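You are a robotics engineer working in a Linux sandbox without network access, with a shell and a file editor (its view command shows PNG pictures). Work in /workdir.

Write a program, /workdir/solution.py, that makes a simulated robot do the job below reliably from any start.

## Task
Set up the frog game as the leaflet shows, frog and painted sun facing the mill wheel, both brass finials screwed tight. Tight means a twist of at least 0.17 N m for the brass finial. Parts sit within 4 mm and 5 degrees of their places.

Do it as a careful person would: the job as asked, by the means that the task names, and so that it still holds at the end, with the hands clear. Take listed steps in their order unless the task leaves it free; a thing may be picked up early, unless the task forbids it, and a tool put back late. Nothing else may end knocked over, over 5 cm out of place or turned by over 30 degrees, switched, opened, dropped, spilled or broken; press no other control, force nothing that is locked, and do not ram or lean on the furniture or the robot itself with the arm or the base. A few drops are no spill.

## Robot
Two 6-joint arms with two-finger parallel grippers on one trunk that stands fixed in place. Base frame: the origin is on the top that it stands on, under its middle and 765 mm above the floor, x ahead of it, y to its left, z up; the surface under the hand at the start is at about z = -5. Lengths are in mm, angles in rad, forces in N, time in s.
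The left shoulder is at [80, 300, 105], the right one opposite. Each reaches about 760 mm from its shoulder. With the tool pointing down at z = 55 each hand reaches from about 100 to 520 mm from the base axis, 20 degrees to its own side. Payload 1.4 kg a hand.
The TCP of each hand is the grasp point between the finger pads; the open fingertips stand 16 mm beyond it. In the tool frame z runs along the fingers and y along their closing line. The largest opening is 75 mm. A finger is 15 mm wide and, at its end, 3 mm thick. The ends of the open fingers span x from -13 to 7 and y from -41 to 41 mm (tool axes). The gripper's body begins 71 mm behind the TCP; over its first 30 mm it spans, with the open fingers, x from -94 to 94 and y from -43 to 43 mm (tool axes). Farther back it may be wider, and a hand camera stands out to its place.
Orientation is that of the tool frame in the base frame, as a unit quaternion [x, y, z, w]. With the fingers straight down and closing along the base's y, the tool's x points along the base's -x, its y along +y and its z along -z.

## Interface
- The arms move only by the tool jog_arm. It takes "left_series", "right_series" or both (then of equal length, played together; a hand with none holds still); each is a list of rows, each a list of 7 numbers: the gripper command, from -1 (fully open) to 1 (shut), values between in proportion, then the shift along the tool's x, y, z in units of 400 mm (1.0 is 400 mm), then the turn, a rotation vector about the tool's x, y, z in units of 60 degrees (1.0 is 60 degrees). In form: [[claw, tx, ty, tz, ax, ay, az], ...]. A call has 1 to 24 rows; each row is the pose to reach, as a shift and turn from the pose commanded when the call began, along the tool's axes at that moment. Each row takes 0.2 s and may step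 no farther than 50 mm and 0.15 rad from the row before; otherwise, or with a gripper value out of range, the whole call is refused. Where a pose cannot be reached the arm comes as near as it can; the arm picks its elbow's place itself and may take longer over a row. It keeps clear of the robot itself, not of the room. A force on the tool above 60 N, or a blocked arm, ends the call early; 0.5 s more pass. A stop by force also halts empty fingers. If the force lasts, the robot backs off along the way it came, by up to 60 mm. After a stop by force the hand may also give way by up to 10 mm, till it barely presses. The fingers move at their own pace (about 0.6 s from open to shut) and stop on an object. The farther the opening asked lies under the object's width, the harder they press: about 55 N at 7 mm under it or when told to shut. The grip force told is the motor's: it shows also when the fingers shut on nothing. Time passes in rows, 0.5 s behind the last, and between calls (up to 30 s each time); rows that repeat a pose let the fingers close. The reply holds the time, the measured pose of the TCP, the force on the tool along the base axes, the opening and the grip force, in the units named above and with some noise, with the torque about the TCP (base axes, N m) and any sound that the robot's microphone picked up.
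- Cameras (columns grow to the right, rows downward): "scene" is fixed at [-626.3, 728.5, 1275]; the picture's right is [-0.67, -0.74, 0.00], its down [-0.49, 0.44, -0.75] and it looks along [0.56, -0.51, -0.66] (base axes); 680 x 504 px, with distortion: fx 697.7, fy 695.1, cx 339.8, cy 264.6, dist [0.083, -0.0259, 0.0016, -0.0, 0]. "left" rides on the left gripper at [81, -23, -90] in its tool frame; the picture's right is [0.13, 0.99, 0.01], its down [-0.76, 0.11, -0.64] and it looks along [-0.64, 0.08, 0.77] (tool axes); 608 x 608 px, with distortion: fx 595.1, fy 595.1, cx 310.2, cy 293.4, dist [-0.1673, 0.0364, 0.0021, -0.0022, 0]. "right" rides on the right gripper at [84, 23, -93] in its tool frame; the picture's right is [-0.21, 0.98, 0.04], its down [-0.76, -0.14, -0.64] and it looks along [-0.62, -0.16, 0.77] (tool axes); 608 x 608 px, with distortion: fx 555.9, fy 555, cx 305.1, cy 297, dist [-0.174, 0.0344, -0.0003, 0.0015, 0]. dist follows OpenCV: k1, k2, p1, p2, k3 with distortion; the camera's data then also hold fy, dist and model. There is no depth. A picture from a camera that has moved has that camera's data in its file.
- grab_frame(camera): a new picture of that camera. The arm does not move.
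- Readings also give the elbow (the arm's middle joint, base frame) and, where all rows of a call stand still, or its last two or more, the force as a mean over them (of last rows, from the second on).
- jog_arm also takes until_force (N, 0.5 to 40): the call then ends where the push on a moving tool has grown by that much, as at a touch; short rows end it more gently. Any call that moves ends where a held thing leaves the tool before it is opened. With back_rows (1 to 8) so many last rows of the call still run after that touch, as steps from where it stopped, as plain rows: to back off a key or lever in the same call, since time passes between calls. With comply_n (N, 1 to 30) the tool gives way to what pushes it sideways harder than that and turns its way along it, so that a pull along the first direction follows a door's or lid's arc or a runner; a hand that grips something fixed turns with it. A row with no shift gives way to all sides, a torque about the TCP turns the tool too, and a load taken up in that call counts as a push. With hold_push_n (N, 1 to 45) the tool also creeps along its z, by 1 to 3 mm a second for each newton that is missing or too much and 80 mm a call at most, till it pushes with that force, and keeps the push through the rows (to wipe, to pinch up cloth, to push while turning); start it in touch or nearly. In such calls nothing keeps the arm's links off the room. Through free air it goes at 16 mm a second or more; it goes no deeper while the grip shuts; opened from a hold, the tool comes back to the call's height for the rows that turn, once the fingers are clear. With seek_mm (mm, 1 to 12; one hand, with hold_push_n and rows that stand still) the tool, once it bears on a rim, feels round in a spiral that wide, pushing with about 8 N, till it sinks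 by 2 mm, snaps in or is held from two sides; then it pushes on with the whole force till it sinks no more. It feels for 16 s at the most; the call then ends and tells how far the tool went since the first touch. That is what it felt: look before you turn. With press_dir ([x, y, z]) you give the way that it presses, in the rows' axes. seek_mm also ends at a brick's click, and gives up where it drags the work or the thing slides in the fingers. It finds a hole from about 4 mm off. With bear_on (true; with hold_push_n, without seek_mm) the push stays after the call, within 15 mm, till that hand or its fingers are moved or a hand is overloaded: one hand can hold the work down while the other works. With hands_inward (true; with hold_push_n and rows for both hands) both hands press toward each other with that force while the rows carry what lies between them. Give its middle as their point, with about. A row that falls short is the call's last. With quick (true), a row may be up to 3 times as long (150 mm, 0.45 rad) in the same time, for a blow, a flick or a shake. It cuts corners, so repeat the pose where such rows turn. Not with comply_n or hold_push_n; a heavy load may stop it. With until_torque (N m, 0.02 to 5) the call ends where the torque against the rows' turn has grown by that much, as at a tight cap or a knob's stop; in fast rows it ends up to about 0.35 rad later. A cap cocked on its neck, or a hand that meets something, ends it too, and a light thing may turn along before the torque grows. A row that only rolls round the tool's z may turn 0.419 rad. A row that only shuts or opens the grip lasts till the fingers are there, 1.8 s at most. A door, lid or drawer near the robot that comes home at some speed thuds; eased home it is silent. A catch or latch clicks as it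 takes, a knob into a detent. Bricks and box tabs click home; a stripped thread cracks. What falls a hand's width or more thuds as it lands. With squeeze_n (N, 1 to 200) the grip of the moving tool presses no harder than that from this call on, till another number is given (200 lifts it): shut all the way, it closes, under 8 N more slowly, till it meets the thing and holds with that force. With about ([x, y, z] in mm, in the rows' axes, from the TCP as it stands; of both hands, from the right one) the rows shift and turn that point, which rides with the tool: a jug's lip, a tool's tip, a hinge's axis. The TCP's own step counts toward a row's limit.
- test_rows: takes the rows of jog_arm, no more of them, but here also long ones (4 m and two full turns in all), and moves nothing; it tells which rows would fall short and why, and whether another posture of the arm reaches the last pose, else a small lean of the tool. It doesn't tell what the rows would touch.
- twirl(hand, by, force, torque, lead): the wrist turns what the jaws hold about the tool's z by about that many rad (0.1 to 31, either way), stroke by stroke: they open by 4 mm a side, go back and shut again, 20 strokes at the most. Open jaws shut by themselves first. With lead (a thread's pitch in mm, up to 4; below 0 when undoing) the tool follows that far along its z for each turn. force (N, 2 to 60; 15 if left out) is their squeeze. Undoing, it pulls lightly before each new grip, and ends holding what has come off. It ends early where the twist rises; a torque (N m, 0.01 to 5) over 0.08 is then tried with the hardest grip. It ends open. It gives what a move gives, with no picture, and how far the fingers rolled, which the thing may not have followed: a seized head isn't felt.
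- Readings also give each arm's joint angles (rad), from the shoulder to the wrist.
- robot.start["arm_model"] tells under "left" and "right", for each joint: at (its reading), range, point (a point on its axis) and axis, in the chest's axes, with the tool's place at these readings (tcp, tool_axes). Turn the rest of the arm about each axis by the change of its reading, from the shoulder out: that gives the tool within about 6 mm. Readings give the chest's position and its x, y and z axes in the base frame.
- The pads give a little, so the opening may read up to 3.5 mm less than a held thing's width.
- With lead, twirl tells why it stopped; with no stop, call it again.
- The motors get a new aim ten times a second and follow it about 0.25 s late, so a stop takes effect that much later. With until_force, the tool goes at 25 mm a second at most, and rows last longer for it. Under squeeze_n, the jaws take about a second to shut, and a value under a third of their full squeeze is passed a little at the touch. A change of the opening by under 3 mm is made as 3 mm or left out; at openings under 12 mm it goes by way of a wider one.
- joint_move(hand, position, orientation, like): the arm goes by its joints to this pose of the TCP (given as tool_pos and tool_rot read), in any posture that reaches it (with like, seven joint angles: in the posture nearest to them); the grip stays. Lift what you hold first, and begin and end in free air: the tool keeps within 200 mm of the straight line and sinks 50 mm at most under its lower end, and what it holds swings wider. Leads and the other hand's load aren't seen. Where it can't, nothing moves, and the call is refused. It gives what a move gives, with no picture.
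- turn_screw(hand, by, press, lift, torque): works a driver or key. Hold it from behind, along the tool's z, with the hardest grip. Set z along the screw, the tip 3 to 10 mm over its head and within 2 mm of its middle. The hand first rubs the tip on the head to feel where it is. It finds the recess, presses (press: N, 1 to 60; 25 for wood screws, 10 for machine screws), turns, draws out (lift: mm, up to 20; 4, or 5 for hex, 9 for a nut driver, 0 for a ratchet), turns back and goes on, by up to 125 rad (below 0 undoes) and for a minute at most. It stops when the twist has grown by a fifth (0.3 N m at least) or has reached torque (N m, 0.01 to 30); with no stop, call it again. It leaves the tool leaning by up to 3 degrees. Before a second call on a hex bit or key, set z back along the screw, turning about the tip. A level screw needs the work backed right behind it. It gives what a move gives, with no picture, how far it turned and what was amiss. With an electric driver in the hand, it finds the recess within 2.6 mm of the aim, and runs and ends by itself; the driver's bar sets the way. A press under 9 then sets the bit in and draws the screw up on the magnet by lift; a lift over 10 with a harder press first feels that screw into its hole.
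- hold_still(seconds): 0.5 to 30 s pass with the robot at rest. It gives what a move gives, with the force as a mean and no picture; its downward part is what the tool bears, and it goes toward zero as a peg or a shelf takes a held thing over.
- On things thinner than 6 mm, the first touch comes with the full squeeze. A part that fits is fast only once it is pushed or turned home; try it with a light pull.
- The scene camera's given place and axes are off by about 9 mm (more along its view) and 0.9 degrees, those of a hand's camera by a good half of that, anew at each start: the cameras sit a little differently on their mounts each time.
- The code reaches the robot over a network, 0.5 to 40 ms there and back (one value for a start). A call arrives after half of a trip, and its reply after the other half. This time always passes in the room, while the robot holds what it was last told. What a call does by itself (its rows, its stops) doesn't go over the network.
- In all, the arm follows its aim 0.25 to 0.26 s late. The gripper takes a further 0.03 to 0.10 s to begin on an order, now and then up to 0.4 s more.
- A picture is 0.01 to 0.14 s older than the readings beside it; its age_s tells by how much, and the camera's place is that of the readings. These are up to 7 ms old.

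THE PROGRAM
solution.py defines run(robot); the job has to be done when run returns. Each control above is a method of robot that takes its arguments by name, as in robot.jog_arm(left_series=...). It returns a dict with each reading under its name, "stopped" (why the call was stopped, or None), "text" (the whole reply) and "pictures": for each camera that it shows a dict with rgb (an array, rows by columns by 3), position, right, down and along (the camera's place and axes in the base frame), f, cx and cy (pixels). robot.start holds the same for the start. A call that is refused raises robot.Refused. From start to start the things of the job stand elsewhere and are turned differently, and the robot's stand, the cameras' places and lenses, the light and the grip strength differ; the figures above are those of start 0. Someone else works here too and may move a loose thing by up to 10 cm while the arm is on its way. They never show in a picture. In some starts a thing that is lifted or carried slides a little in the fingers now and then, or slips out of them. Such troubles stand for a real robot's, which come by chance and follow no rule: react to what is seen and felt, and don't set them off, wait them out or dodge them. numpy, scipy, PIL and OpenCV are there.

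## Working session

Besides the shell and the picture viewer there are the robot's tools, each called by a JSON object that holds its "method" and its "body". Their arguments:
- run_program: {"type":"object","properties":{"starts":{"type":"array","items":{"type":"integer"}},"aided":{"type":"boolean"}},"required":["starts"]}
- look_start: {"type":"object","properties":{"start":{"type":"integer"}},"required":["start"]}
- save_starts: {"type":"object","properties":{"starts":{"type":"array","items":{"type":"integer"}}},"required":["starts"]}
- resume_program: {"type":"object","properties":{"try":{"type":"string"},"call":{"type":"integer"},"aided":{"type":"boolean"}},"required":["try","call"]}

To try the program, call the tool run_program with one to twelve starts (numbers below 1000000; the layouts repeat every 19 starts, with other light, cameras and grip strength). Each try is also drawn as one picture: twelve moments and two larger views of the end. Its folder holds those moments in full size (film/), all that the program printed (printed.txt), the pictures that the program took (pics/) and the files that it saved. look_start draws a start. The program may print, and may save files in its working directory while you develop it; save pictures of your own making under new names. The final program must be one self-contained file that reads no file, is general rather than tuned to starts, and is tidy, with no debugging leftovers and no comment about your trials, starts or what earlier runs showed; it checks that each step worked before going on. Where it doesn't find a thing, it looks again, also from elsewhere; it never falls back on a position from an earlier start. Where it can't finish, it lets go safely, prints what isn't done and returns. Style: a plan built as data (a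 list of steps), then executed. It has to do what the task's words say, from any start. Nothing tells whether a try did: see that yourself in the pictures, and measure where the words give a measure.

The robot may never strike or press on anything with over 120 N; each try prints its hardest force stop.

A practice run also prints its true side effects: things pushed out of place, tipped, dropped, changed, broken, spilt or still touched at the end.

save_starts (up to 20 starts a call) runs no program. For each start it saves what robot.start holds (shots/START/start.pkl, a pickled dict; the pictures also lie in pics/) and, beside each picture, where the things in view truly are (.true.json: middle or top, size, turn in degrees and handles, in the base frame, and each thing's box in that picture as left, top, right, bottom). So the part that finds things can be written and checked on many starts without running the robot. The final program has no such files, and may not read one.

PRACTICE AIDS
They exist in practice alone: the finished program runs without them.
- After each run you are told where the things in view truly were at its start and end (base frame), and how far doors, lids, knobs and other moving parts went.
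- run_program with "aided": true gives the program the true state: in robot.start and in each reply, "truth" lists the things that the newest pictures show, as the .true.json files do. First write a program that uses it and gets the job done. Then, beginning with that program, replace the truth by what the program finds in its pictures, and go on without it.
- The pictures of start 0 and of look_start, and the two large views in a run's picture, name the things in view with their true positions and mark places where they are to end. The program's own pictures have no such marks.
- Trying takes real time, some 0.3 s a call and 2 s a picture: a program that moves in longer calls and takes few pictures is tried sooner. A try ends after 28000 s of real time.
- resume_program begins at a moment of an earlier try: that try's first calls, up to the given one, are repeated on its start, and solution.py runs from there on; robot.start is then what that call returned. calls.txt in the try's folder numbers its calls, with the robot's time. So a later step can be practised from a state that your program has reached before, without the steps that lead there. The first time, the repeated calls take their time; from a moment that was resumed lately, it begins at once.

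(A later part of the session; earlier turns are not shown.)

```bash
cd /workdir && cat src/e_room.py
```

```text
# ---------------------------------------------------------------- keeping clear

# Boxes (low and high corner) that the arms stay out of: the robot's own stand and the far left of the table,
# which the job doesn't need; and, till it has been looked over, whatever part of the table may hold things.
OFF_LIMITS = [[(-60, -55, -20), (55, 55, 900)], [(475, 175, -20), (900, 900, 230)], [(560, 90, -20), (900, 900, 230)],
              [(300, 345, -20), (900, 900, 600)], [(370, 290, -20), (900, 900, 600)], [(30, -410, -20), (130, -190, 8)]]
UNSEEN_TABLE = [[(-100, -900, -20), (900, -400, 90)], [(200, -400, -20), (900, 230, 90)],
                [(170, -200, -20), (900, 220, 155)], [(510, -900, -20), (900, 900, 290)]]
UNSEEN_ROUND_CABINET = [[(-600, -650, -60), (400, 650, 23)], [(-280, 110, -60), (120, 430, 98)],
                        [(130, -480, -60), (400, 60, 233)]]
BEHIND_CABINET = [[(150, 150, -60), (400, 450, 15)]]
APPROACH, TILE, HAND_BALLS = 36.0, 40.0, slice(3, -14)
DIRECT_LIMIT, STOP_COST = 3.0, 1.5
FOLDED = np.array([-0.65, 1.8, 1.4])
LOOKING = np.array([tool_rot(*angles) for angles in itertools.product(
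    np.arange(-180, 180, 15) * DEG, np.arange(0, 71, 14) * DEG, np.arange(-110, 111, 22) * DEG)])


@dataclass(eq=False)
class Thing:
    kind: Kind
    pose: np.ndarray
    seat: np.ndarray = None

    @property
    def middle(self):
        return apply(self.pose, self.kind.solid.middle)

    @property
    def rests(self):
        """The ways in which it can lie, each as near to its present pose as its symmetry allows."""
        return np.array([max((rest @ twin for twin in self.kind.twins), key=lambda r: r[2, :3] @ self.pose[2, :3])
                         for rest in self.kind.rests[:self.kind.stable]])


@dataclass
class Pick:
    """A way to take a grip: the fingers come askew, so that the thing turns as they shut, and with room to spare."""
    skew: np.ndarray
    spare: int
    cost: float


@dataclass
class Move:
    """A grip on a thing, and the pose to bring it to: the goal of this number, or a stop if there is none."""
    grip: np.ndarray
    width: int
    pick: Pick
    pose: np.ndarray
    goal: int
    cost: float


PICKS = [Pick(np.eye(4), 12, 0), Pick(np.eye(4), 7, 0.5)] + sorted(
    (Pick(about(PAD * Z, turn([x, 0, z], 10 * DEG)), 14 + 3 * (abs(x) + abs(z)), 1.2 * (x * x + z * z) ** 0.6)
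     for x in range(-2, 3) for z in range(-2, 3) if 0 < abs(x) + abs(z) < 4), key=lambda pick: pick.cost)


def box_distance(points, bounds):
    out = np.maximum(bounds[0] - points, points - bounds[1])
    return np.linalg.norm(out.clip(0), axis=-1) + out.max(-1).clip(None, 0)


def arm_balls(arm, joints, width, laden):
    """Centres and radii of balls that fill the hand's camera, the gripper with its load, and the arm's links."""
    shoulder, elbow, pitch, _, tool = arm.links(joints)
    camera = apply(arm.mount, CAMERA_MIDDLE)
    balls = [[(*(u * camera + (1 - u) * np.array([-10, 0, -110])), r) for u, r in ((0.3, 16), (0.65, 16), (1, 23))],
             gripper_balls(width)]
    if laden and arm.load:
        balls.append(np.c_[apply(arm.held, arm.load.kind.balls[:, :3]), arm.load.kind.balls[:, 3]])
    chain = [(tool, np.vstack(balls)), (pitch, [(-68, 0, 74, 40), (-62, 0, 52, 37), (0, 0, 0, 42), (0, 0, 40, 40)]),
             (elbow, [(-60, 0, z, 40) for z in range(0, 241, 48)]),
             (shoulder, [(0, 0, z, 48) for z in range(104, 265, 53)])]
    centres = [np.asarray(b)[:, :3] @ np.swapaxes(f[..., :3, :3], -1, -2) + f[..., None, :3, 3] for f, b in chain]
    return np.concatenate(centres, -2).astype(np.float32), np.concatenate([np.asarray(b)[:, 3] for _, b in chain])


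class Room:
    """What is known to stand on the table.

    `haunts` are the places where a missing thing may stand, and `shunned` the poses of the tool at which
    the present step has failed.
    """

    FAR = 40.0

    def __init__(self, arms):
        self.arms = arms
        self.things, self.haunts, self.shunned = [], [], []
        self.keep_out(np.eye(4), UNSEEN_TABLE)
        self.table = 0.0
        self.random = np.random.default_rng(0)

    def keep_out(self, pose, boxes):
        """Sets the zones that the arms stay out of, beside those that are always off limits."""
        self.zones = [(np.eye(4), np.array(b)) for b in OFF_LIMITS] + [(pose, np.array(b)) for b in boxes]

    def of(self, name):
        return [t for t in self.things if t.kind.name == name]

    def screens(self, point, skip=()):
        """The things that may hide something at a point."""
        return [(t.kind.solid, t.pose, 0.7) for t in self.things
                if t not in skip and np.linalg.norm(t.middle - point) < 60 + 2.5 * t.kind.solid.radius]

    def level(self, points):
        """The height of whatever bears a thing that lies at each of the points."""
        points = np.asarray(points)
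        height = np.full(points.shape[:-1], self.table)
        for thing in self.things:
            if thing.kind.name in BEARERS:
                over = (np.abs(apply(inv(thing.pose), points)[..., :2]) < thing.kind.bounds[0, 1, :2]).all(-1)
                height = np.where(over, np.maximum(height, thing.pose[2, 3]), height)
        return height

    def by_board(self, point):
        """Whether a point is on the board or close beside it."""
        return any(box_distance(apply(inv(board.pose), point), board.kind.bounds[0]) < 55 for board in self.of("board"))

    def jammed(self, thing):
        """Whether a thing is a fork that stands crosswise in a holder of the board."""
        return thing.kind.name == "fork" and thing.pose[2, 2] > 0.95 and any(
            np.linalg.norm(pose[:3, 3] - FORK_HOLDERS, axis=1).min() < 16 and abs(pose[0, 0]) < 0.7
            for pose in (inv(board.pose) @ thing.pose for board in self.of("board")))

    def bare(self, eye, points):
        """Whether the points show from an eye past the big things."""
        return ~np.any([t.kind.solid.hides(apply(inv(t.pose), points), apply(inv(t.pose), eye))
                        for t in self.things if np.ptp(t.kind.solid.corners[:, 2]) > 60 < t.kind.solid.radius], 0)

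    def spots(self, centre=(0, 0), radius=np.inf, step=TILE):
        """A grid of places on the table, within the right arm's reach, where a part could lie."""
        cabinet = self.of("cabinet")[0].pose
        grid = block(np.arange(-420, 200, step), np.arange(-540, 500, step), [0])
        spots = apply(cabinet, grid[box_distance(grid, np.array(BEHIND_CABINET[0])) > 20])
        far = np.linalg.norm(spots[:, :2] - self.arms[0].base[:2], axis=1)
        within = np.linalg.norm(spots[:, :2] - centre[:2], axis=1) < radius
        spots = spots[(far > 110) & (far < 660) & (spots[:, 0] > -60) & within]
        return np.c_[spots[:, :2], self.level(spots)]

    def boxes(self, skip=()):
        held = [arm.load for arm in self.arms]
        return [(t.pose, b) for t in self.things + self.haunts if t not in [*skip, *held] for b in t.kind.bounds]

    def distance(self, points, radii, boxes):
        """How far balls stay from the boxes, up to FAR."""
        flat, reach = points.reshape(-1, 3), np.broadcast_to(radii, points.shape[:-1]).ravel()
        apart = np.full(len(flat), self.FAR, np.float32)
        low, high = flat.T - (reach + self.FAR), flat.T + (reach + self.FAR)
        least, most = low.min(1), high.max(1)
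        for pose, bounds in boxes:
            corners = apply(pose, block(*bounds.T))
            a, b = corners.min(0), corners.max(0)
            if (a < most).all() and (b > least).all():
                near = np.flatnonzero(low[2] < b[2])
                for k in (0, 1):
                    near = near[(low[k, near] < b[k]) & (high[k, near] > a[k])]
                apart[near] = np.minimum(apart[near], box_distance(apply(inv(pose), flat[near]), bounds) - reach[near])
        return apart.reshape(points.shape[:-1])

    def clearance(self, arm, joints, width=None, skip=()):
        """The least distance of the arm from everything else, for each row of joints.

        With a width, it is that of the empty hand opened so far, with the other arm out of the way.
        """
        joints = np.reshape(joints, (-1, 6))
        if not 0 < len(joints) <= 1000:
            batches = [joints[k:k + 1000] for k in range(0, len(joints), 1000)]
            return np.concatenate([[]] + [self.clearance(arm, batch, width, skip) for batch in batches])
        points, radii = arm_balls(arm, joints, round(width or arm.width), width is None)
        robot, bulk = radii > 0, radii > 15
        apart = np.minimum(self.distance(points, radii, self.boxes(skip)), points[..., 2] - radii - self.table)
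        apart[:, robot] = apart[:, robot].clip(None, self.distance(points[:, robot], radii[robot], self.zones))
        apart -= 4 * bulk
        hand = points[:, HAND_BALLS] - arm.base
        foot = np.maximum(np.hypot(hand[..., 0], hand[..., 1]) - 84, hand[..., 2] - 55) - radii[HAND_BALLS]
        own = np.linalg.norm(points[:, :3, None] - points[:, None, -8:], axis=-1) - radii[:3, None] - radii[-8:]
        least = np.min([apart.min(1), foot.min(1), own.min((1, 2)) + 10, arm.camera_room(joints)], 0)
        for other in self.arms:
            if other is not arm and width is None:
                centres, sizes = arm_balls(other, other.joints, round(other.width), True)
                centres, sizes = np.vstack([centres, other.base]), np.r_[sizes, 70]
                near = (np.linalg.norm(centres[:, None] - points[:, 0], axis=-1) < 420).any(0)
                between_arms = cdist(points[near].reshape(-1, 3), centres) - sizes
                least[near] = np.minimum(least[near], (between_arms.min(1).reshape(-1, len(radii)) - radii).min(1) - 45)
        return least

    def route(self, arm, goal, margin, dead_ends):
        """Rows of joints from the present one to `goal`, with room to spare and round the dead ends, or None."""
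        start = arm.joints
        ends = self.clearance(arm, [start, goal])
        end_points = arm.forward(np.array([start, goal]))[:, :3, 3]

        def free(a, b):
            way = np.linspace(a, b, int(effort(a, b) / 0.035) + 2)
            from_ends = np.linalg.norm(arm.forward(way)[:, None, :3, 3] - end_points, axis=-1)
            needed = np.minimum(margin, (np.minimum(ends, margin) - 1.5 + 0.15 * from_ends).min(1))
            return (all(effort(way, end).min() > 0.25 for end in dead_ends)
                    and (self.clearance(arm, way) >= needed).all())

        def raised(joints):
            lifts = [arm.solve(shift(0, 0, up) @ arm.forward(joints)) for up in (40, 90)]
            fold = FOLDED - joints[1:4]
            bends = [(-0.15, 0, 0), (-0.35, 0, 0), (-0.3, -0.2, 0), (-0.6, 0, 0), (-0.4, 0.3, -0.3), fold / 2, fold]
            return [q for q, room in lifts if room > 0.02] + [
                np.clip(joints + [0, *bend, 0, 0], *(arm.range.T + arm.offset + [[0.03], [-0.03]])) for bend in bends]

        if free(start, goal):
            return [start, goal]
        midway = (start + goal) / 2 - [0, 0.3, 0, 0, 0, 0]
        around = self.random.normal(midway, [0.4, 0.35, 0.35, 0.4, 0.3, 0.5], (150, 6))
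        around = around[arm.solve(arm.forward(around))[1] > 0.05]
        nodes = np.vstack([raised(start), raised(goal), around])
        nodes = np.vstack([start, nodes[self.clearance(arm, nodes) > margin][:60], goal])
        lengths, checked = effort(nodes[:, None], nodes) + 0.15, {}
        lengths[0, -1] = np.inf
        for _ in range(500):
            total, before = dijkstra(lengths, indices=0, return_predecessors=True)
            if not np.isfinite(total[-1]):
                break
            path = [len(nodes) - 1]
            while path[0]:
                path.insert(0, before[path[0]])
            for leg in zip(path, path[1:]):
                if leg not in checked:
                    checked[leg] = free(*nodes[list(leg)])
                if not checked[leg]:
                    lengths[leg] = np.inf
                    break
            else:
                return list(nodes[path])
        return None

    def in_sight(self, arm, eyes, point, skip=()):
        """For each eye, how much of what lies at a point is left in view by things and the other arm."""
        other, = (a for a in self.arms if a is not arm)
        spots = point + 8 * np.vstack([np.eye(3), -np.eye(3)[:2]])
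        if other.load:
            outline = apply(other.load.pose, other.load.kind.balls[:, :3])
            far = np.linalg.norm((outline - point) * [1, 1, 2], axis=1)
            spots = self.random.permutation(outline[far < far.min() + 35])[:16]
        lines = spots[:, None] + np.linspace(0.25, 1, 18)[:, None, None, None] ** 2 * (eyes - spots[:, None])
        centres, sizes = arm_balls(other, other.joints, round(other.width), False)
        apart = (cdist(lines.reshape(-1, 3), centres) - sizes).min(1).reshape(lines.shape[:-1])
        return (np.minimum(apart, self.distance(lines, 0.0, self.boxes(skip))).min(0) > 1).mean(0)

    def vantages(self, arm, point, distance, skip=(), steep=0.5):
        """Joints from which the hand's camera sees `point` just beyond the fingertips, the sides
        from which it then looks, and the share that is hidden."""
        rots = LOOKING.copy()
        sight = arm.mount[:3, 3] + distance * unit(np.array([0, 0, 50]) - arm.mount[:3, 3])
        rots[:, :3, 3] = point - rots[:, :3, :3] @ sight
        joints, room = arm.solve(rots)
        eyes = (rots @ arm.mount)[:, :3, 3]
        good = np.flatnonzero((room > 0.08) & (joints[:, 1] > -0.5) & (unit(eyes - point)[:, 2] > steep))
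        good = good[::len(good) // 150 + 1]
        good = good[self.clearance(arm, joints[good]) > 22]
        hidden = 1 - self.in_sight(arm, eyes[good], point, skip) if len(good) else np.zeros(0)
        return joints[good], unit(eyes[good] - point), hidden

    # ------------------------------------------------------------ grips

    @contextlib.contextmanager
    def trying(self, tool):
        """Leaves a pose of the tool shunned if the work at it ends in trouble."""
        self.shunned.append(tool)
        yield
        self.shunned.pop()

    def hand_costs(self, arm, thing, tools, opening, wanted):
        """The cost of bringing the hand through several poses (the first axis); infinite where it can't be done."""
        costs, opening = np.full(wanted.shape, np.inf), np.broadcast_to(opening, wanted.shape)[wanted]
        joints, room = arm.solve(np.array(tools)[:, wanted])
        room = room.min(0)
        own = np.where(room > 0.04, 0.06 / room.clip(0.02), np.inf)
        for width, stage in itertools.product(np.unique(opening), joints):
            left = np.isfinite(own) & (opening == width)
            clear = self.clearance(arm, stage[left], min(width, OPEN_WIDTH), [thing])
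            own[left] += np.where(clear > -2, 0.7 / (1 + clear.clip(0)) ** 1.3 - 1.5 * clear.clip(None, 0), np.inf)
        costs[wanted] = own
        return costs

    def grip_costs(self, arm, thing, poses, above, wanted=True, pick=PICKS[0]):
        """The cost of each grip on a thing at each of some poses.

        The hand must be able to come and go along its fingers, and to hold the thing at the poses `above` that one.
        """
        kind, poses = thing.kind, np.reshape(poses, (-1, 1, 4, 4))
        tools = poses @ kind.grips @ pick.skew
        stages = [tools @ shift(0, 0, -back) for back in (0, APPROACH / 2, APPROACH)]
        stages += [shift(0, 0, a) @ tools if np.isscalar(a) else poses @ a @ kind.grips for a in above]
        unlucky = sum(2 * np.exp(-(((tools - tool) / (0.4, 0.4, 0.4, 40)) ** 2).sum((-1, -2))) for tool in self.shunned)
        downward = tools[..., 2, 2] < -0.1
        return unlucky + self.hand_costs(arm, thing, stages, kind.widths + pick.spare, wanted & downward)

    def pick_costs(self, arm, thing):
        """The cost of each grip on a thing where it lies, and the best way to take that grip."""
        kind, costs = thing.kind, []
        for pick in PICKS:
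            wanted = np.min(costs, 0) > pick.cost + 0.3 if costs else True
            costs.append(self.grip_costs(arm, thing, thing.pose, [kind.rise], wanted, pick)[0] + pick.cost)
            for k in np.flatnonzero(np.isfinite(costs[-1])):
                if not kind.admits(kind.grips[k] @ pick.skew, min(kind.widths[k] + pick.spare, OPEN_WIDTH) - 3):
                    costs[-1][k] = np.inf
        return np.min(costs, 0) + kind.costs, np.argmin(costs, 0)

    def free_spots(self, arm, thing):
        """A few places in easy reach where a thing can be set down for a new grip."""
        cabinet, radius = self.of("cabinet")[0].pose, thing.kind.solid.radius
        spots = self.spots(step=20.0)
        aside = np.abs(apply(inv(cabinet), spots)[:, 1])
        spots = spots[(aside < 400) & (spots[:, 0] > 10) & (spots[:, 2] < self.table + 30)]
        flat = np.ptp(self.level(spots[:, None] + lathe((radius, 0), sides=12)), axis=1) < 1
        upright = [(pose, b) for pose, b in self.boxes([thing])
                   if apply(pose, block(*b.T))[:, 2].max() > self.table + 12]
        clear = self.distance(spots + 10 * Z, radius, self.zones + upright)
        costs = np.abs(np.linalg.norm(spots[:, :2] - arm.base[:2], axis=1) - 290) / 5 - clear.clip(None, 30)
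        chosen = []
        for k in np.argsort(costs):
            if clear[k] > 3 and flat[k] and all(np.linalg.norm(spots[k] - s) > 90 for s in chosen):
                chosen.append(spots[k])
        return chosen

    def stops(self, arm, thing, rests, count):
        """Poses in which a thing could rest at a few free places."""
        return np.reshape([shift(spot) @ turn(Z, yaw * DEG) @ rest for spot in self.free_spots(arm, thing)[:count]
                           for yaw in range(0, 360, 20) for rest in rests], (-1, 4, 4))

    def way_down(self, arm):
        """A pose of the tool that sets its load down at a free place, as it will stay if that can be done; or None."""
        for rests in (arm.load.rests, arm.load.kind.rests):
            tools = self.stops(arm, arm.load, rests, 3) @ inv(arm.held)
            stages = [tools, tools @ shift(0, 0, -APPROACH), shift(0, 0, arm.load.kind.rise) @ tools]
            costs = self.hand_costs(arm, arm.load, stages, round(arm.width) + 12, tools[:, 2, 2] < -0.1)
            if np.isfinite(costs).any():
                return tools[costs.argmin()]
        return None

    def next_move(self, arm, thing, goals, above):
        """The grip to take now, and the pose to bring the thing to: a goal, or a stop for a new grip; or None."""
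        kind = thing.kind
        now, picks = self.pick_costs(arm, thing)
        if not np.isfinite(now).any():
            raise Trouble(f"the {kind.name} can't be gripped where it is")
        last = self.grip_costs(arm, thing, goals, above) + 4 * np.abs(goals[:, 2, 1:2])
        poses, total = goals, now + last
        upright_or_same = thing.rests[list({0, np.argmax(thing.rests[:, 2, :3] @ thing.pose[2, :3])})]
        for limit, count, rests in ((DIRECT_LIMIT, 4, upright_or_same), (2 * DIRECT_LIMIT, 12, upright_or_same),
                                    (4 * DIRECT_LIMIT, 3, thing.rests)):
            if total.min() > limit and kind.small:
                stops = self.stops(arm, thing, rests, count)
                costs = np.vstack([self.grip_costs(arm, thing, some, [20]) for some in np.array_split(stops, count)])
                onward = STOP_COST + (costs + last.min(0) + kind.costs).min(1)
                for _ in range(2):
                    by_grip = (costs + onward[:, None]).min(0, initial=np.inf)
                    onward = np.minimum(onward, STOP_COST + (costs + by_grip + kind.costs).min(1))
                poses = np.concatenate([poses, stops])
                total = np.vstack([total, now + costs + onward[:, None]])
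        if not np.isfinite(total.min()):
            return None
        pose, grip = np.unravel_index(total.argmin(), total.shape)
        return Move(kind.grips[grip], kind.widths[grip], PICKS[picks[grip]], poses[pose],
                    pose if pose < len(goals) else None, total.min())


def effort(a, b):
    return np.linalg.norm((a - b) * [1, 1, 0.8, 0.6, 0.5, 0.4], axis=-1)


def stretch(joints):
    """How near the elbow is to straight, where the readings are least true."""
    return (1.05 - joints[..., 2]).clip(0)
```

```bash
cd /workdir && cat src/d_arm.py src/i_job.py
```

```text
# ---------------------------------------------------------------- the arms

UPPER_ARM, FOREARM, WRIST_LINK = 264.06, np.array([-60.0, 0, 245.0]), 74.0
TCP_FROM_WRIST, CAMERA_MIDDLE = np.array([44.0, 0, 166.25]), -11.0 * Z
LINK_MASSES = (1.4, 1.0, 0.45, 1.1)
FRICTION_LAG = np.array([0.11, 0.17, 0.14, 0.10, 0.15, 0.19]) * DEG
BACKLASH = np.array([0.1, 0.02, 0.02, 0.01, 0.04, 0.02]) * DEG
PLAY_TORQUE = np.array([1, 0.5, 0.5, 0.1, 0.05, 0.03])
STIFFNESS = np.array([80, 80, 80, 10, 10, 10]) * 1000.0
WIGGLE = np.outer([1, -0.85, 0.7, -0.6, 0.5, -0.4, 0.3, -0.2, 0.1, 0], [0.45, 0.5, -0.5, -0.5, 0.5, 0.5]) * DEG


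class Arm:
    """One arm: its kinematics, the errors of its readings, and its moves.

    Joints are counted alike for both arms: yaw, shoulder, elbow, wrist pitch, wrist yaw, roll.
    `motors` are joint angles as read; `joints` are the true ones.  `load` is the thing in the
    fingers, `held` its pose on the tool and `burden` its weight.
    """

    def __init__(self, robot, name):
        self.robot, self.name = robot, name
        start, used = robot.start, [0, 1, 3, 4, 5, 6]
        model = start["arm_model"][name]
        self.side = 1 if name == "left" else -1
        self.signs = np.array([-self.side, 1, 1, 1, -self.side, -self.side])
        self.zero = np.array([0, 0, 0, 0, np.pi / 2, 0])
        self.range = np.sort((np.array(model["range"])[used] - self.zero[:, None]) * self.signs[:, None])
        self.base = np.array([*model["point"][0][:2], start["chest position"][2]])
        self.stand = shift(self.base)
        self.offset, self.sag, self.play = np.zeros(6), np.zeros(6), np.zeros(6)
        self.lash, self.droop = np.zeros(6), np.zeros(6)
        self.read = self.motors = self.width = None
        self.claw, self.cut_short = -1.0, False
        self.load, self.held, self.burden = None, np.eye(4), 0.0
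        self.note(start)
        self.commanded = self.read
        self.told_mount = inv(self.read) @ View(start["pictures"][name]).told
        self.mount = self.finger_mount = self.told_mount
        self.mount_doubt = spread(7, 0.4)
        self.camera_solid = Solid([apply(self.mount, block((-14, 14), (-14, 14), (-26, 2))),
                                   np.vstack([apply(self.mount, block((-4, 4), (-8, 0), [-20])),
                                              block([-10], (-4, 4), (-150, -140))])], 10)

    def links(self, joints):
        """Poses of the shoulder, elbow, wrist pitch joint, wrist and tool."""
        q = np.asarray(joints, float)
        shoulder = self.stand @ spins(2, q[..., 0]) @ shift(20, 0, 0) @ spins(1, q[..., 1])
        elbow = shoulder @ shift(0, 0, UPPER_ARM) @ spins(1, q[..., 2])
        pitch = elbow @ shift(FOREARM) @ spins(1, q[..., 3])
        wrist = pitch @ shift(0, 0, WRIST_LINK) @ spins(0, q[..., 4])
        return shoulder, elbow, pitch, wrist, wrist @ spins(2, q[..., 5]) @ shift(TCP_FROM_WRIST)

    def forward(self, joints):
        return self.links(joints)[-1]

    def solve(self, poses):
        """Joints for tool poses, and how far (rad) they stay within the limits; below 0 is out of reach."""
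        poses = inv(self.stand) @ np.asarray(poses)
        wrist = poses[..., :3, 3] - poses[..., :3, :3] @ TCP_FROM_WRIST
        yaw, radius = np.arctan2(wrist[..., 1], wrist[..., 0]), np.hypot(wrist[..., 0], wrist[..., 1])
        rot = spins(2, -yaw) @ poses
        pitch = np.arctan2(rot[..., 0, 2], rot[..., 2, 2]) % (2 * np.pi)
        out = radius - 20 - WRIST_LINK * np.sin(pitch)
        up = wrist[..., 2] - WRIST_LINK * np.cos(pitch)
        fore = np.linalg.norm(FOREARM)
        cos = (out ** 2 + up ** 2 - UPPER_ARM ** 2 - fore ** 2) / (2 * UPPER_ARM * fore)
        bend = np.arccos(np.clip(cos, -1, 1))
        shoulder = np.arctan2(out, up) - np.arctan2(fore * np.sin(bend), UPPER_ARM + fore * np.cos(bend))
        elbow = bend + np.arctan2(-FOREARM[0], FOREARM[2])
        joints = np.stack([yaw, shoulder, elbow, pitch - shoulder - elbow, -np.arcsin(np.clip(rot[..., 1, 2], -1, 1)),
                           np.arctan2(rot[..., 1, 0], rot[..., 1, 1])], -1)
        motors = joints - self.offset
        room = np.minimum(motors - self.range[:, 0], self.range[:, 1] - motors).min(-1)
        return joints, np.min([room, np.where(cos < 1, bend - 0.2, 0.8 - cos), (radius - 60) / 300], 0)

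    def camera_room(self, joints):
        """How much nearer the robot would let the hand's camera come to the arm's foot and upper arm."""
        shoulder, *_, tool = self.links(joints - self.offset)
        camera = tool @ self.told_mount @ shift(CAMERA_MIDDLE)
        foot, upper = ((inv(link) @ camera)[..., :3, 3] for link in (self.stand, shoulder))
        return np.minimum(np.linalg.norm(foot - foot[..., 2:].clip(None, 0) * Z, axis=-1) - 95,
                          np.linalg.norm(upper - upper[..., 2:].clip(0, UPPER_ARM) * Z, axis=-1) - 80)

    def least_turn(self, tool, point, axis):
        """The least angle by which a tool pose must be turned about an axis through a point to come within reach."""
        angles = np.arange(56) * DEG
        return angles[self.solve([about(point, turn(axis, a)) @ tool for a in angles])[1].clip(None, 0.05).argmax()]

    def motors_at(self, reading):
        return self.solve(self.stand @ shift(-self.base) @ reading)[0]

    def reading_at(self, motors):
        return shift(self.base) @ inv(self.stand) @ self.forward(motors)

    def loads(self, joints):
        """The torque that gravity puts on each joint, in N m."""
        shoulder, elbow, pitch, wrist, tool = self.links(joints)
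        p = [f[..., :3, 3] for f in (shoulder, elbow, pitch, wrist, tool)]
        middles = [(p[0] + p[1]) / 2, (p[1] + p[2]) / 2, 0.3 * p[2] + 0.7 * p[3], 0.8 * p[3] + 0.2 * p[4]]
        axes = [shoulder[..., :3, 1]] * 3 + [wrist[..., :3, 0], tool[..., :3, 2]]
        torques = [np.zeros(p[0].shape[:-1])]
        for axis, k in zip(axes, (0, 1, 2, 3, 3)):
            lever = sum(m * (c - p[k]) for m, c in zip(LINK_MASSES[k:], middles[k:]))
            torques.append((np.cross(lever, -9.81e-3 * Z) * axis).sum(-1))
        return np.stack(torques, -1)

    def errors(self, joints, lash):
        loads = self.loads(joints)
        return self.offset + self.sag * loads + self.play * np.tanh(loads / PLAY_TORQUE) - BACKLASH * lash

    def true_joints(self, motors, lash):
        return motors + self.errors(motors + self.offset, lash)

    def motor_joints(self, joints, lash):
        return joints - self.errors(joints, lash)

    @property
    def joints(self):
        return self.true_joints(self.motors, self.lash)

    @property
    def tool(self):
        return self.forward(self.joints)

    def note(self, reply):
        """Takes in the readings of a reply."""
        self.read = frame(Rotation.from_quat(reply[self.name + "_tool_rot"]).as_matrix(),
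                          reply[self.name + "_tool_pos"])
        self.width = reply[self.name + "_width"]
        self.moved_to(self.motors_at(self.read))
        if self.load:
            self.load.pose = self.tool @ self.held

    def moved_to(self, motors):
        if self.motors is not None:
            self.lash = np.clip(self.lash + (motors - self.motors) / (0.12 * DEG), -1, 1)
        self.motors = motors

    def picture(self):
        view = View(self.robot.grab_frame(camera=self.name)["pictures"][self.name], self)
        self.moved_to(self.motors_at(view.told @ inv(self.told_mount)))
        view.joints, view.lash, view.width = self.motors, self.lash, self.width
        view.pose = self.tool @ self.mount
        view.screens = [(gripper_solid(round(self.width)), self.tool, 1.0)]
        return view

    def yielding(self, joints, force):
        """How far the joints' commands must lead for the middle of the load to be pushed with a force."""
        shoulder, elbow, pitch, wrist, tool = self.links(joints)
        point = tool @ self.held @ [*(self.load.kind.solid.middle if self.load else (0, 0, 0)), 1]
        hinges = [(self.stand, 2), (shoulder, 1), (elbow, 1), (pitch, 1), (wrist, 0), (wrist, 2)]
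        torques = [np.cross(f[..., :3, k], (point - f[..., 3])[..., :3]) @ force for f, k in hinges]
        return np.stack(torques, -1) / STIFFNESS

    def commands(self, joints, lash, lead, push):
        """The poses to command for true joints, so that the load is borne and pushed with a force."""
        motors = self.motor_joints(joints, lash) + self.yielding(joints, self.burden * Z + push) + self.droop + lead
        return self.reading_at(np.clip(motors, self.range[:, 0] + 0.004, self.range[:, 1] - 0.004))

    def send(self, poses, **options):
        """Sends commanded poses as rows."""
        poses = in_steps([self.commanded, *poses], 48, 0.145)
        while True:
            rows, origin = [], inv(self.commanded)
            for pose in poses[:20]:
                step = origin @ pose
                if rows and np.linalg.norm(rotvec(step)) > 2.4:
                    break
                rows.append([float(v) for v in (self.claw, *step[:3, 3] / 400, *rotvec(step) / (60 * DEG))])
            try:
                reply = self.robot.jog_arm(**{self.name + "_series": rows}, **options)
            except self.robot.Refused as refusal:
                raise Trouble(f"a move is refused ({refusal})") from refusal
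            self.note(reply)
            self.cut_short = bool(reply["stopped"]) or "out of reach" in reply["text"]
            self.commanded = self.read if self.cut_short else poses[len(rows) - 1]
            poses = poses[len(rows):]
            if self.load and self.claw == 1 and (self.width < 2 or "left the tool" in str(reply["stopped"])):
                raise Lost(self.load, "has slipped out of the fingers")
            if self.cut_short or not poses:
                return

    def follow(self, path, pace=40.0, rest=0, push=0.0):
        """Moves through true joint angles, at most `pace` mm a row, and stands still for `rest` rows."""
        path = np.vstack([self.joints, path])
        dense = np.vstack([np.linspace(a, b, int(np.abs(b - a).max() / (pace / 4000)) + 2)[1:]
                           for a, b in zip(path, path[1:])])
        way = np.clip((dense - np.vstack([np.tile(path[0], (4, 1)), dense])[:len(dense)]) / (0.1 * DEG), -1, 1)
        aims, poses = self.commands(dense, way, FRICTION_LAG * way, push), [self.commanded]
        for aim, following in zip(aims, aims[1:]):
            far, angle = gap(poses[-1], following)
            if far > pace or angle > pace / 300:
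                poses.append(aim)
        self.send(poses[1:] + [aims[-1]] * (1 + rest))

    def glide(self, tools, pace=12.0, rest=0, push=0.0):
        """Moves the tool in straight lines through poses."""
        joints, room = self.solve(in_steps([self.tool, *tools], 6, 0.04))
        if room.min() < -0.1:
            raise Trouble(f"a place is out of the {self.name} arm's reach")
        self.follow(joints, pace, rest, push)

    def shake(self, goal, size=1.0, push=0.0):
        """Goes to a pose close by with a fading wiggle, which works the joints through their friction."""
        self.send(self.commands(self.solve(goal)[0], 0, size * WIGGLE, push))

    def weigh(self):
        """Learns the load's weight from how far it draws the joints from their commands."""
        self.shake(self.tool)
        per_newton = self.yielding(self.joints, Z)
        self.burden = max(0, (self.motors_at(self.commanded) - self.motors) @ per_newton / (per_newton @ per_newton))

    def trim(self, goal, point, gains):
        """Shifts later commands by shares of what a point on the tool misses at `goal`.  Gives the miss."""
        miss, askew = apply(goal, point) - apply(self.tool, point), rotvec(goal @ inv(self.tool))
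        askew *= max(0, 1 - 0.3 * DEG / (np.linalg.norm(askew) + 1e-9)) * gains[0]
        better = shift(miss * gains) @ about(apply(goal, point), turn(askew)) @ goal
        self.droop = np.clip(self.droop + self.solve(better)[0] - self.solve(goal)[0], -0.1, 0.1)
        return miss

    def settle(self, goal, point=(0, 0, 0), within=0.5, tries=4):
        """Brings a point on the tool to rest where `goal` puts it."""
        for _ in range(tries):
            self.shake(goal)
            miss = self.trim(goal, point, np.full(3, 0.7))
            if np.linalg.norm(miss * [1, 1, 0.4]) < within:
                break

    def relax(self):
        """Takes the command back to where the tool is, so that it pushes on nothing."""
        self.droop, self.burden = np.zeros(6), 0.0
        self.send([self.read])

    def set_width(self, width):
        self.claw = float(np.clip(1 - 2 * width / OPEN_WIDTH, -1, 1))

    def grip(self, width, **options):
        self.set_width(width)
        self.send([self.commanded], **options)


def sight_fingers(arm, views):
    """Finds where the camera sits against the fingers, which stay sharp in a mean of pictures."""
    mean = copy.copy(views[0])
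    mean.rgb, mean.screens = np.mean([v.rgb for v in views], 0, np.float32), []
    vars(mean).pop("grain", None)
    mean.pose = mount = arm.told_mount
    gripper, doubt, reaches = gripper_solid(round(mean.width)), spread(7, 0.4), (30, 20, 12, 8, 5, 3, 2, 2)
    starts = [shift(mount[:3, :3] @ off) for off in block(range(-18, 19, 6), range(-18, 19, 6), (-11, 0, 11))]
    fit = max((fit_solid([mean], gripper, np.eye(4), spread_about(mount, doubt), (), reaches, 0.01, start)
               for start in starts), key=lambda f: f.score)
    trace('fingers', arm.name, fit.score, fit.pose[:3, 3], rotvec(fit.pose) / DEG)
    arm.finger_mount, arm.mount_doubt = mount, doubt
    if fit.score > 0.35:
        arm.finger_mount = inv(fit.pose) @ mount
        arm.mount_doubt = doubt @ np.linalg.cholesky(4 * np.linalg.inv(fit.info) + np.diag([0.003] * 3 + [0.1] * 3))
    arm.mount = arm.finger_mount


def calibrate(arms, views, cabinet):
    """Fits the arms' errors and the cabinet's pose to the views that show it.  Gives how far each misses it."""
    usual = np.array([np.zeros(6), [0, 0.03, 0.06, 0.2, 0.5, 0.1], [0, 0.25, 0.1, 0.11, 0.11, 0.04]]) * DEG
    doubt = np.array([[0.7, 0.5, 0.5, 4, 4, 4], [0, 0.015, 0.06, 0.12, 0.3, 0.3], [0, 0.07, 0, 0.07, 0.04, 0.03]]) * DEG
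    chest, showing = np.mean([arm.base for arm in arms], 0), [view for view in views if view.on_cabinet is not None]

    def adopt(v):
        for arm, w in zip(arms, v[6:].reshape(len(arms), 27)):
            arm.offset, arm.sag, arm.play = usual + doubt * w[:18].reshape(3, 6)
            arm.stand = about(chest, turn([0.2 * v[4], 1.5 * v[5], 0], DEG)) @ shift(arm.base + w[18:21])
            arm.mount = arm.finger_mount @ twist(arm.mount_doubt @ w[21:])
        return shift(cabinet.pose[:3, 3] + 100 * v[:3]) @ turn(Z, heading(cabinet.pose) + v[3])

    def misses(v):
        placed, out = adopt(v), [v]
        for arm in arms:
            own = [(view.joints, view.lash, inv(view.on_cabinet)) for view in showing if view.arm is arm]
            if own:
                motors, lash, seen = (np.array(column) for column in zip(*own))
                miss = inv(placed) @ arm.forward(arm.true_joints(motors, lash)) @ arm.mount @ seen
                miss = np.c_[miss[:, :3, 3] / 0.5, rotvec(miss) / (0.1 * DEG)]
                out.append((miss / (1 + (miss ** 2).mean(1, keepdims=True) / 4) ** 0.4).ravel())
        return np.concatenate(out)

    cabinet.pose = adopt(least_squares(misses, np.zeros(6 + 27 * len(arms)), max_nfev=60).x)
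    for view in views:
        tool = view.arm.forward(view.arm.true_joints(view.joints, view.lash))
        view.pose, view.screens[0] = tool @ view.arm.mount, (view.screens[0][0], tool, 1.0)
    return np.array([gap(view.pose @ inv(view.on_cabinet), cabinet.pose)[0] for view in showing])


# ---------------------------------------------------------------- carrying it out

ATTEMPTS = 12


class Worker(Fitter):
    """Carries out steps, checks them and tries again where they fail."""

    def loose(self, name):
        """A part of a kind that is not yet in its place."""
        things = [thing for thing in self.room.of(name) if thing.seat is None]
        if not things:
            return self.seek(name, [*self.room.of("board"), self.cabinet][0].middle)
        return min(things, key=lambda t: np.linalg.norm(t.middle - self.right.base) - 10 * self.room.level(t.middle))

    def sight(self, thing, seat, views):
        """Fits a part to the views, starting from a seat."""
        thing.pose = goal = self.cabinet.pose @ seat
        fit = find_solid(views, thing.kind.solid, goal, 4, spread(1.0, 1.0), self.room.screens(thing.middle, [thing]))
        thing.pose = fit.pose
        trace(' sits', thing.kind.name, ''.join(v.arm.name[0] for v in views), fit.weight, int(fit.shown), in_place(thing, goal), (inv(goal) @ fit.pose)[:3, 3], rotvec(inv(goal) @ fit.pose) / DEG)
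        keep_fit(views, thing.kind.name, fit)
        return fit

    def sits(self, thing, seat):
        """Whether the cameras, as they stand, show a part in a seat."""
        views = [view for view in map(self.picture, self.arms) if self.anchor(view)]
        return self.sight(thing, seat, views).weight > 0.45 and in_place(thing, self.cabinet.pose @ seat)

    def put_aside(self, thing):
        """Moves a part away from the board, onto the bare table."""
        self.examine(thing)
        stops = [stop for stop in self.room.stops(self.right, thing, thing.rests, 4)
                 if not self.room.by_board(stop[:3, 3])]
        move = stops and self.room.next_move(self.right, thing, np.array(stops), [thing.kind.rise])
        if move:
            self.take(thing, move)
            self.set_down(move.pose @ move.grip)

    def choose(self, step, thing):
        """The next move of a part, the step whose seat it makes for, and that seat as the part will be turned in it.

        Where no grips bring it to its own seat, it goes to the free one of its fellow, to be gripped anew there.
        """
        free = [s for s in PLAN if s.part == step.part and all(t.seat is not s.seat for t in self.room.things)]
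        for aim in sorted(free, key=lambda s: s is not step):
            seats = [aim.seat @ twin for twin in thing.kind.twins]
            goals = np.array([self.cabinet.pose @ seat @ goal for goal in aim.way.goals for seat in seats])
            move = self.room.next_move(self.right, thing, goals, aim.way.above or [thing.kind.rise])
            if move:
                return move, aim, None if move.goal is None else seats[move.goal % len(seats)]
        raise Trouble(f"no grip brings the {step.part} to its place")

    def attempt(self, step, thing):
        """Takes a part one move nearer to its seat.  Gives whether it is seen to sit there."""
        self.examine(thing)
        if step.way is SCREW and gap(thing.pose, self.cabinet.pose @ step.seat)[0] < 1.5 * STUD:
            self.screw_down(thing, step.seat)
            self.examine(thing)
            return in_place(thing, self.cabinet.pose @ step.seat)
        if in_place(thing, self.cabinet.pose @ step.seat):
            return True
        for wheel in self.room.of("wheel"):
            if self.room.jammed(thing) and self.room.by_board(wheel.middle):
                self.put_aside(wheel)  # It would roll off the shaken board.
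        move, aim, seat = self.choose(step, thing)
        trace(' move', move.goal, move.cost, move.pick.cost, aim.words)
        with self.room.trying(thing.pose @ move.grip):
            self.take(thing, move)
        with self.room.trying(move.pose @ move.grip):
            if seat is None:
                self.set_down(move.pose @ move.grip)
                return False
            mark(self, 'held')
            self.fit(step.way, seat)
        return aim is step and step.way is not SCREW and self.sits(thing, step.seat)

    def fit(self, way, seat):
        """Fits the held part, beginning anew where that is cut short while the hand still holds it."""
        for tries_left in reversed(range(4 if self.right.load.kind.small else 7)):
            try:
                return way.method(self, seat)
            except Trouble as trouble:
                trace('AGAIN', trouble)
                if isinstance(trouble, Lost) or not (self.right.load and tries_left):
                    raise
                self.stand_by(self.left)

    def free_hand(self):
        """Puts down what the hand still holds: at a free place, or else where it was taken from."""
        arm = self.right
        if arm.load:
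            self.stand_by(self.left)
            tool = self.room.way_down(arm) if arm.load.kind.small else None
            self.set_down(self.taken_from @ inv(arm.held) if tool is None else tool)

    def miss_part(self, thing, seat):
        """Strikes a lost part from the room, and notes where it may stand: where it last stood, or in its seat."""
        stood = self.taken_from if thing is self.right.load else thing.pose
        self.room.things.remove(thing)
        self.room.haunts = [Thing(thing.kind, pose) for pose in (stood, self.cabinet.pose @ seat)]
        if thing is self.right.load:
            with contextlib.suppress(Trouble):
                self.let_go(OPEN_WIDTH / 2)

    def carry_out(self, step):
        thing, missing, why = None, None, "it does not go in"
        self.room.shunned.clear()
        for _ in range(ATTEMPTS):
            try:
                self.free_hand()
                if missing:
                    found = self.seek(missing.kind.name, missing.middle)
                    thing, missing = found if missing is thing else thing, None
                thing = thing or self.loose(step.part)
                if self.attempt(step, thing):
                    thing.seat, thing.pose = step.seat, self.cabinet.pose @ step.seat
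                    return
            except Lost as lost:
                trace('LOST', lost)
                missing, why = lost.thing, lost
                self.miss_part(missing, step.seat)
            except Trouble as trouble:
                trace('TROUBLE', trouble)
                why = trouble
        raise Trouble(why)

    def work_off(self, to_do):
        """Carries out a list of steps in order, striking each from it once it is done."""
        while to_do:
            self.carry_out(to_do[0])
            to_do.pop(0)

    def review(self, plan):
        """Looks the game over from several sides.  Gives the steps whose parts are seen to have left their seats."""
        views, undone = [], []
        self.stand_by(self.left)
        for _ in range(4):
            views.append(self.watch(self.right, 30 * Z, 380, views, 0.45))
            self.anchor(views[-1])
        for step in plan:
            thing, = (thing for thing in self.room.things if thing.seat is step.seat)
            fit = self.sight(thing, step.seat, views)
            thing.pose = self.cabinet.pose @ step.seat
            if fit.shown > 150 and fit.score < 0.33:
                thing.seat = None
                undone.append(step)
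        return undone

    def park(self):
        for action in (self.free_hand, lambda: self.stand_by(self.left), lambda: self.stand_by(self.right)):
            with contextlib.suppress(Trouble):
                action()


def run(robot):
    worker, to_do = Worker(robot), list(PLAN)
    try:
        worker.calibrate()
        worker.take_stock()
        worker.work_off(to_do)
        to_do += worker.review(PLAN)
        worker.work_off(to_do)
    except Exception as trouble:
        print(f"Stopped: {trouble}.")
    worker.park()
    print("Not done: " + "; ".join(step.words for step in to_do) if to_do else "The frog game is set up.")
```

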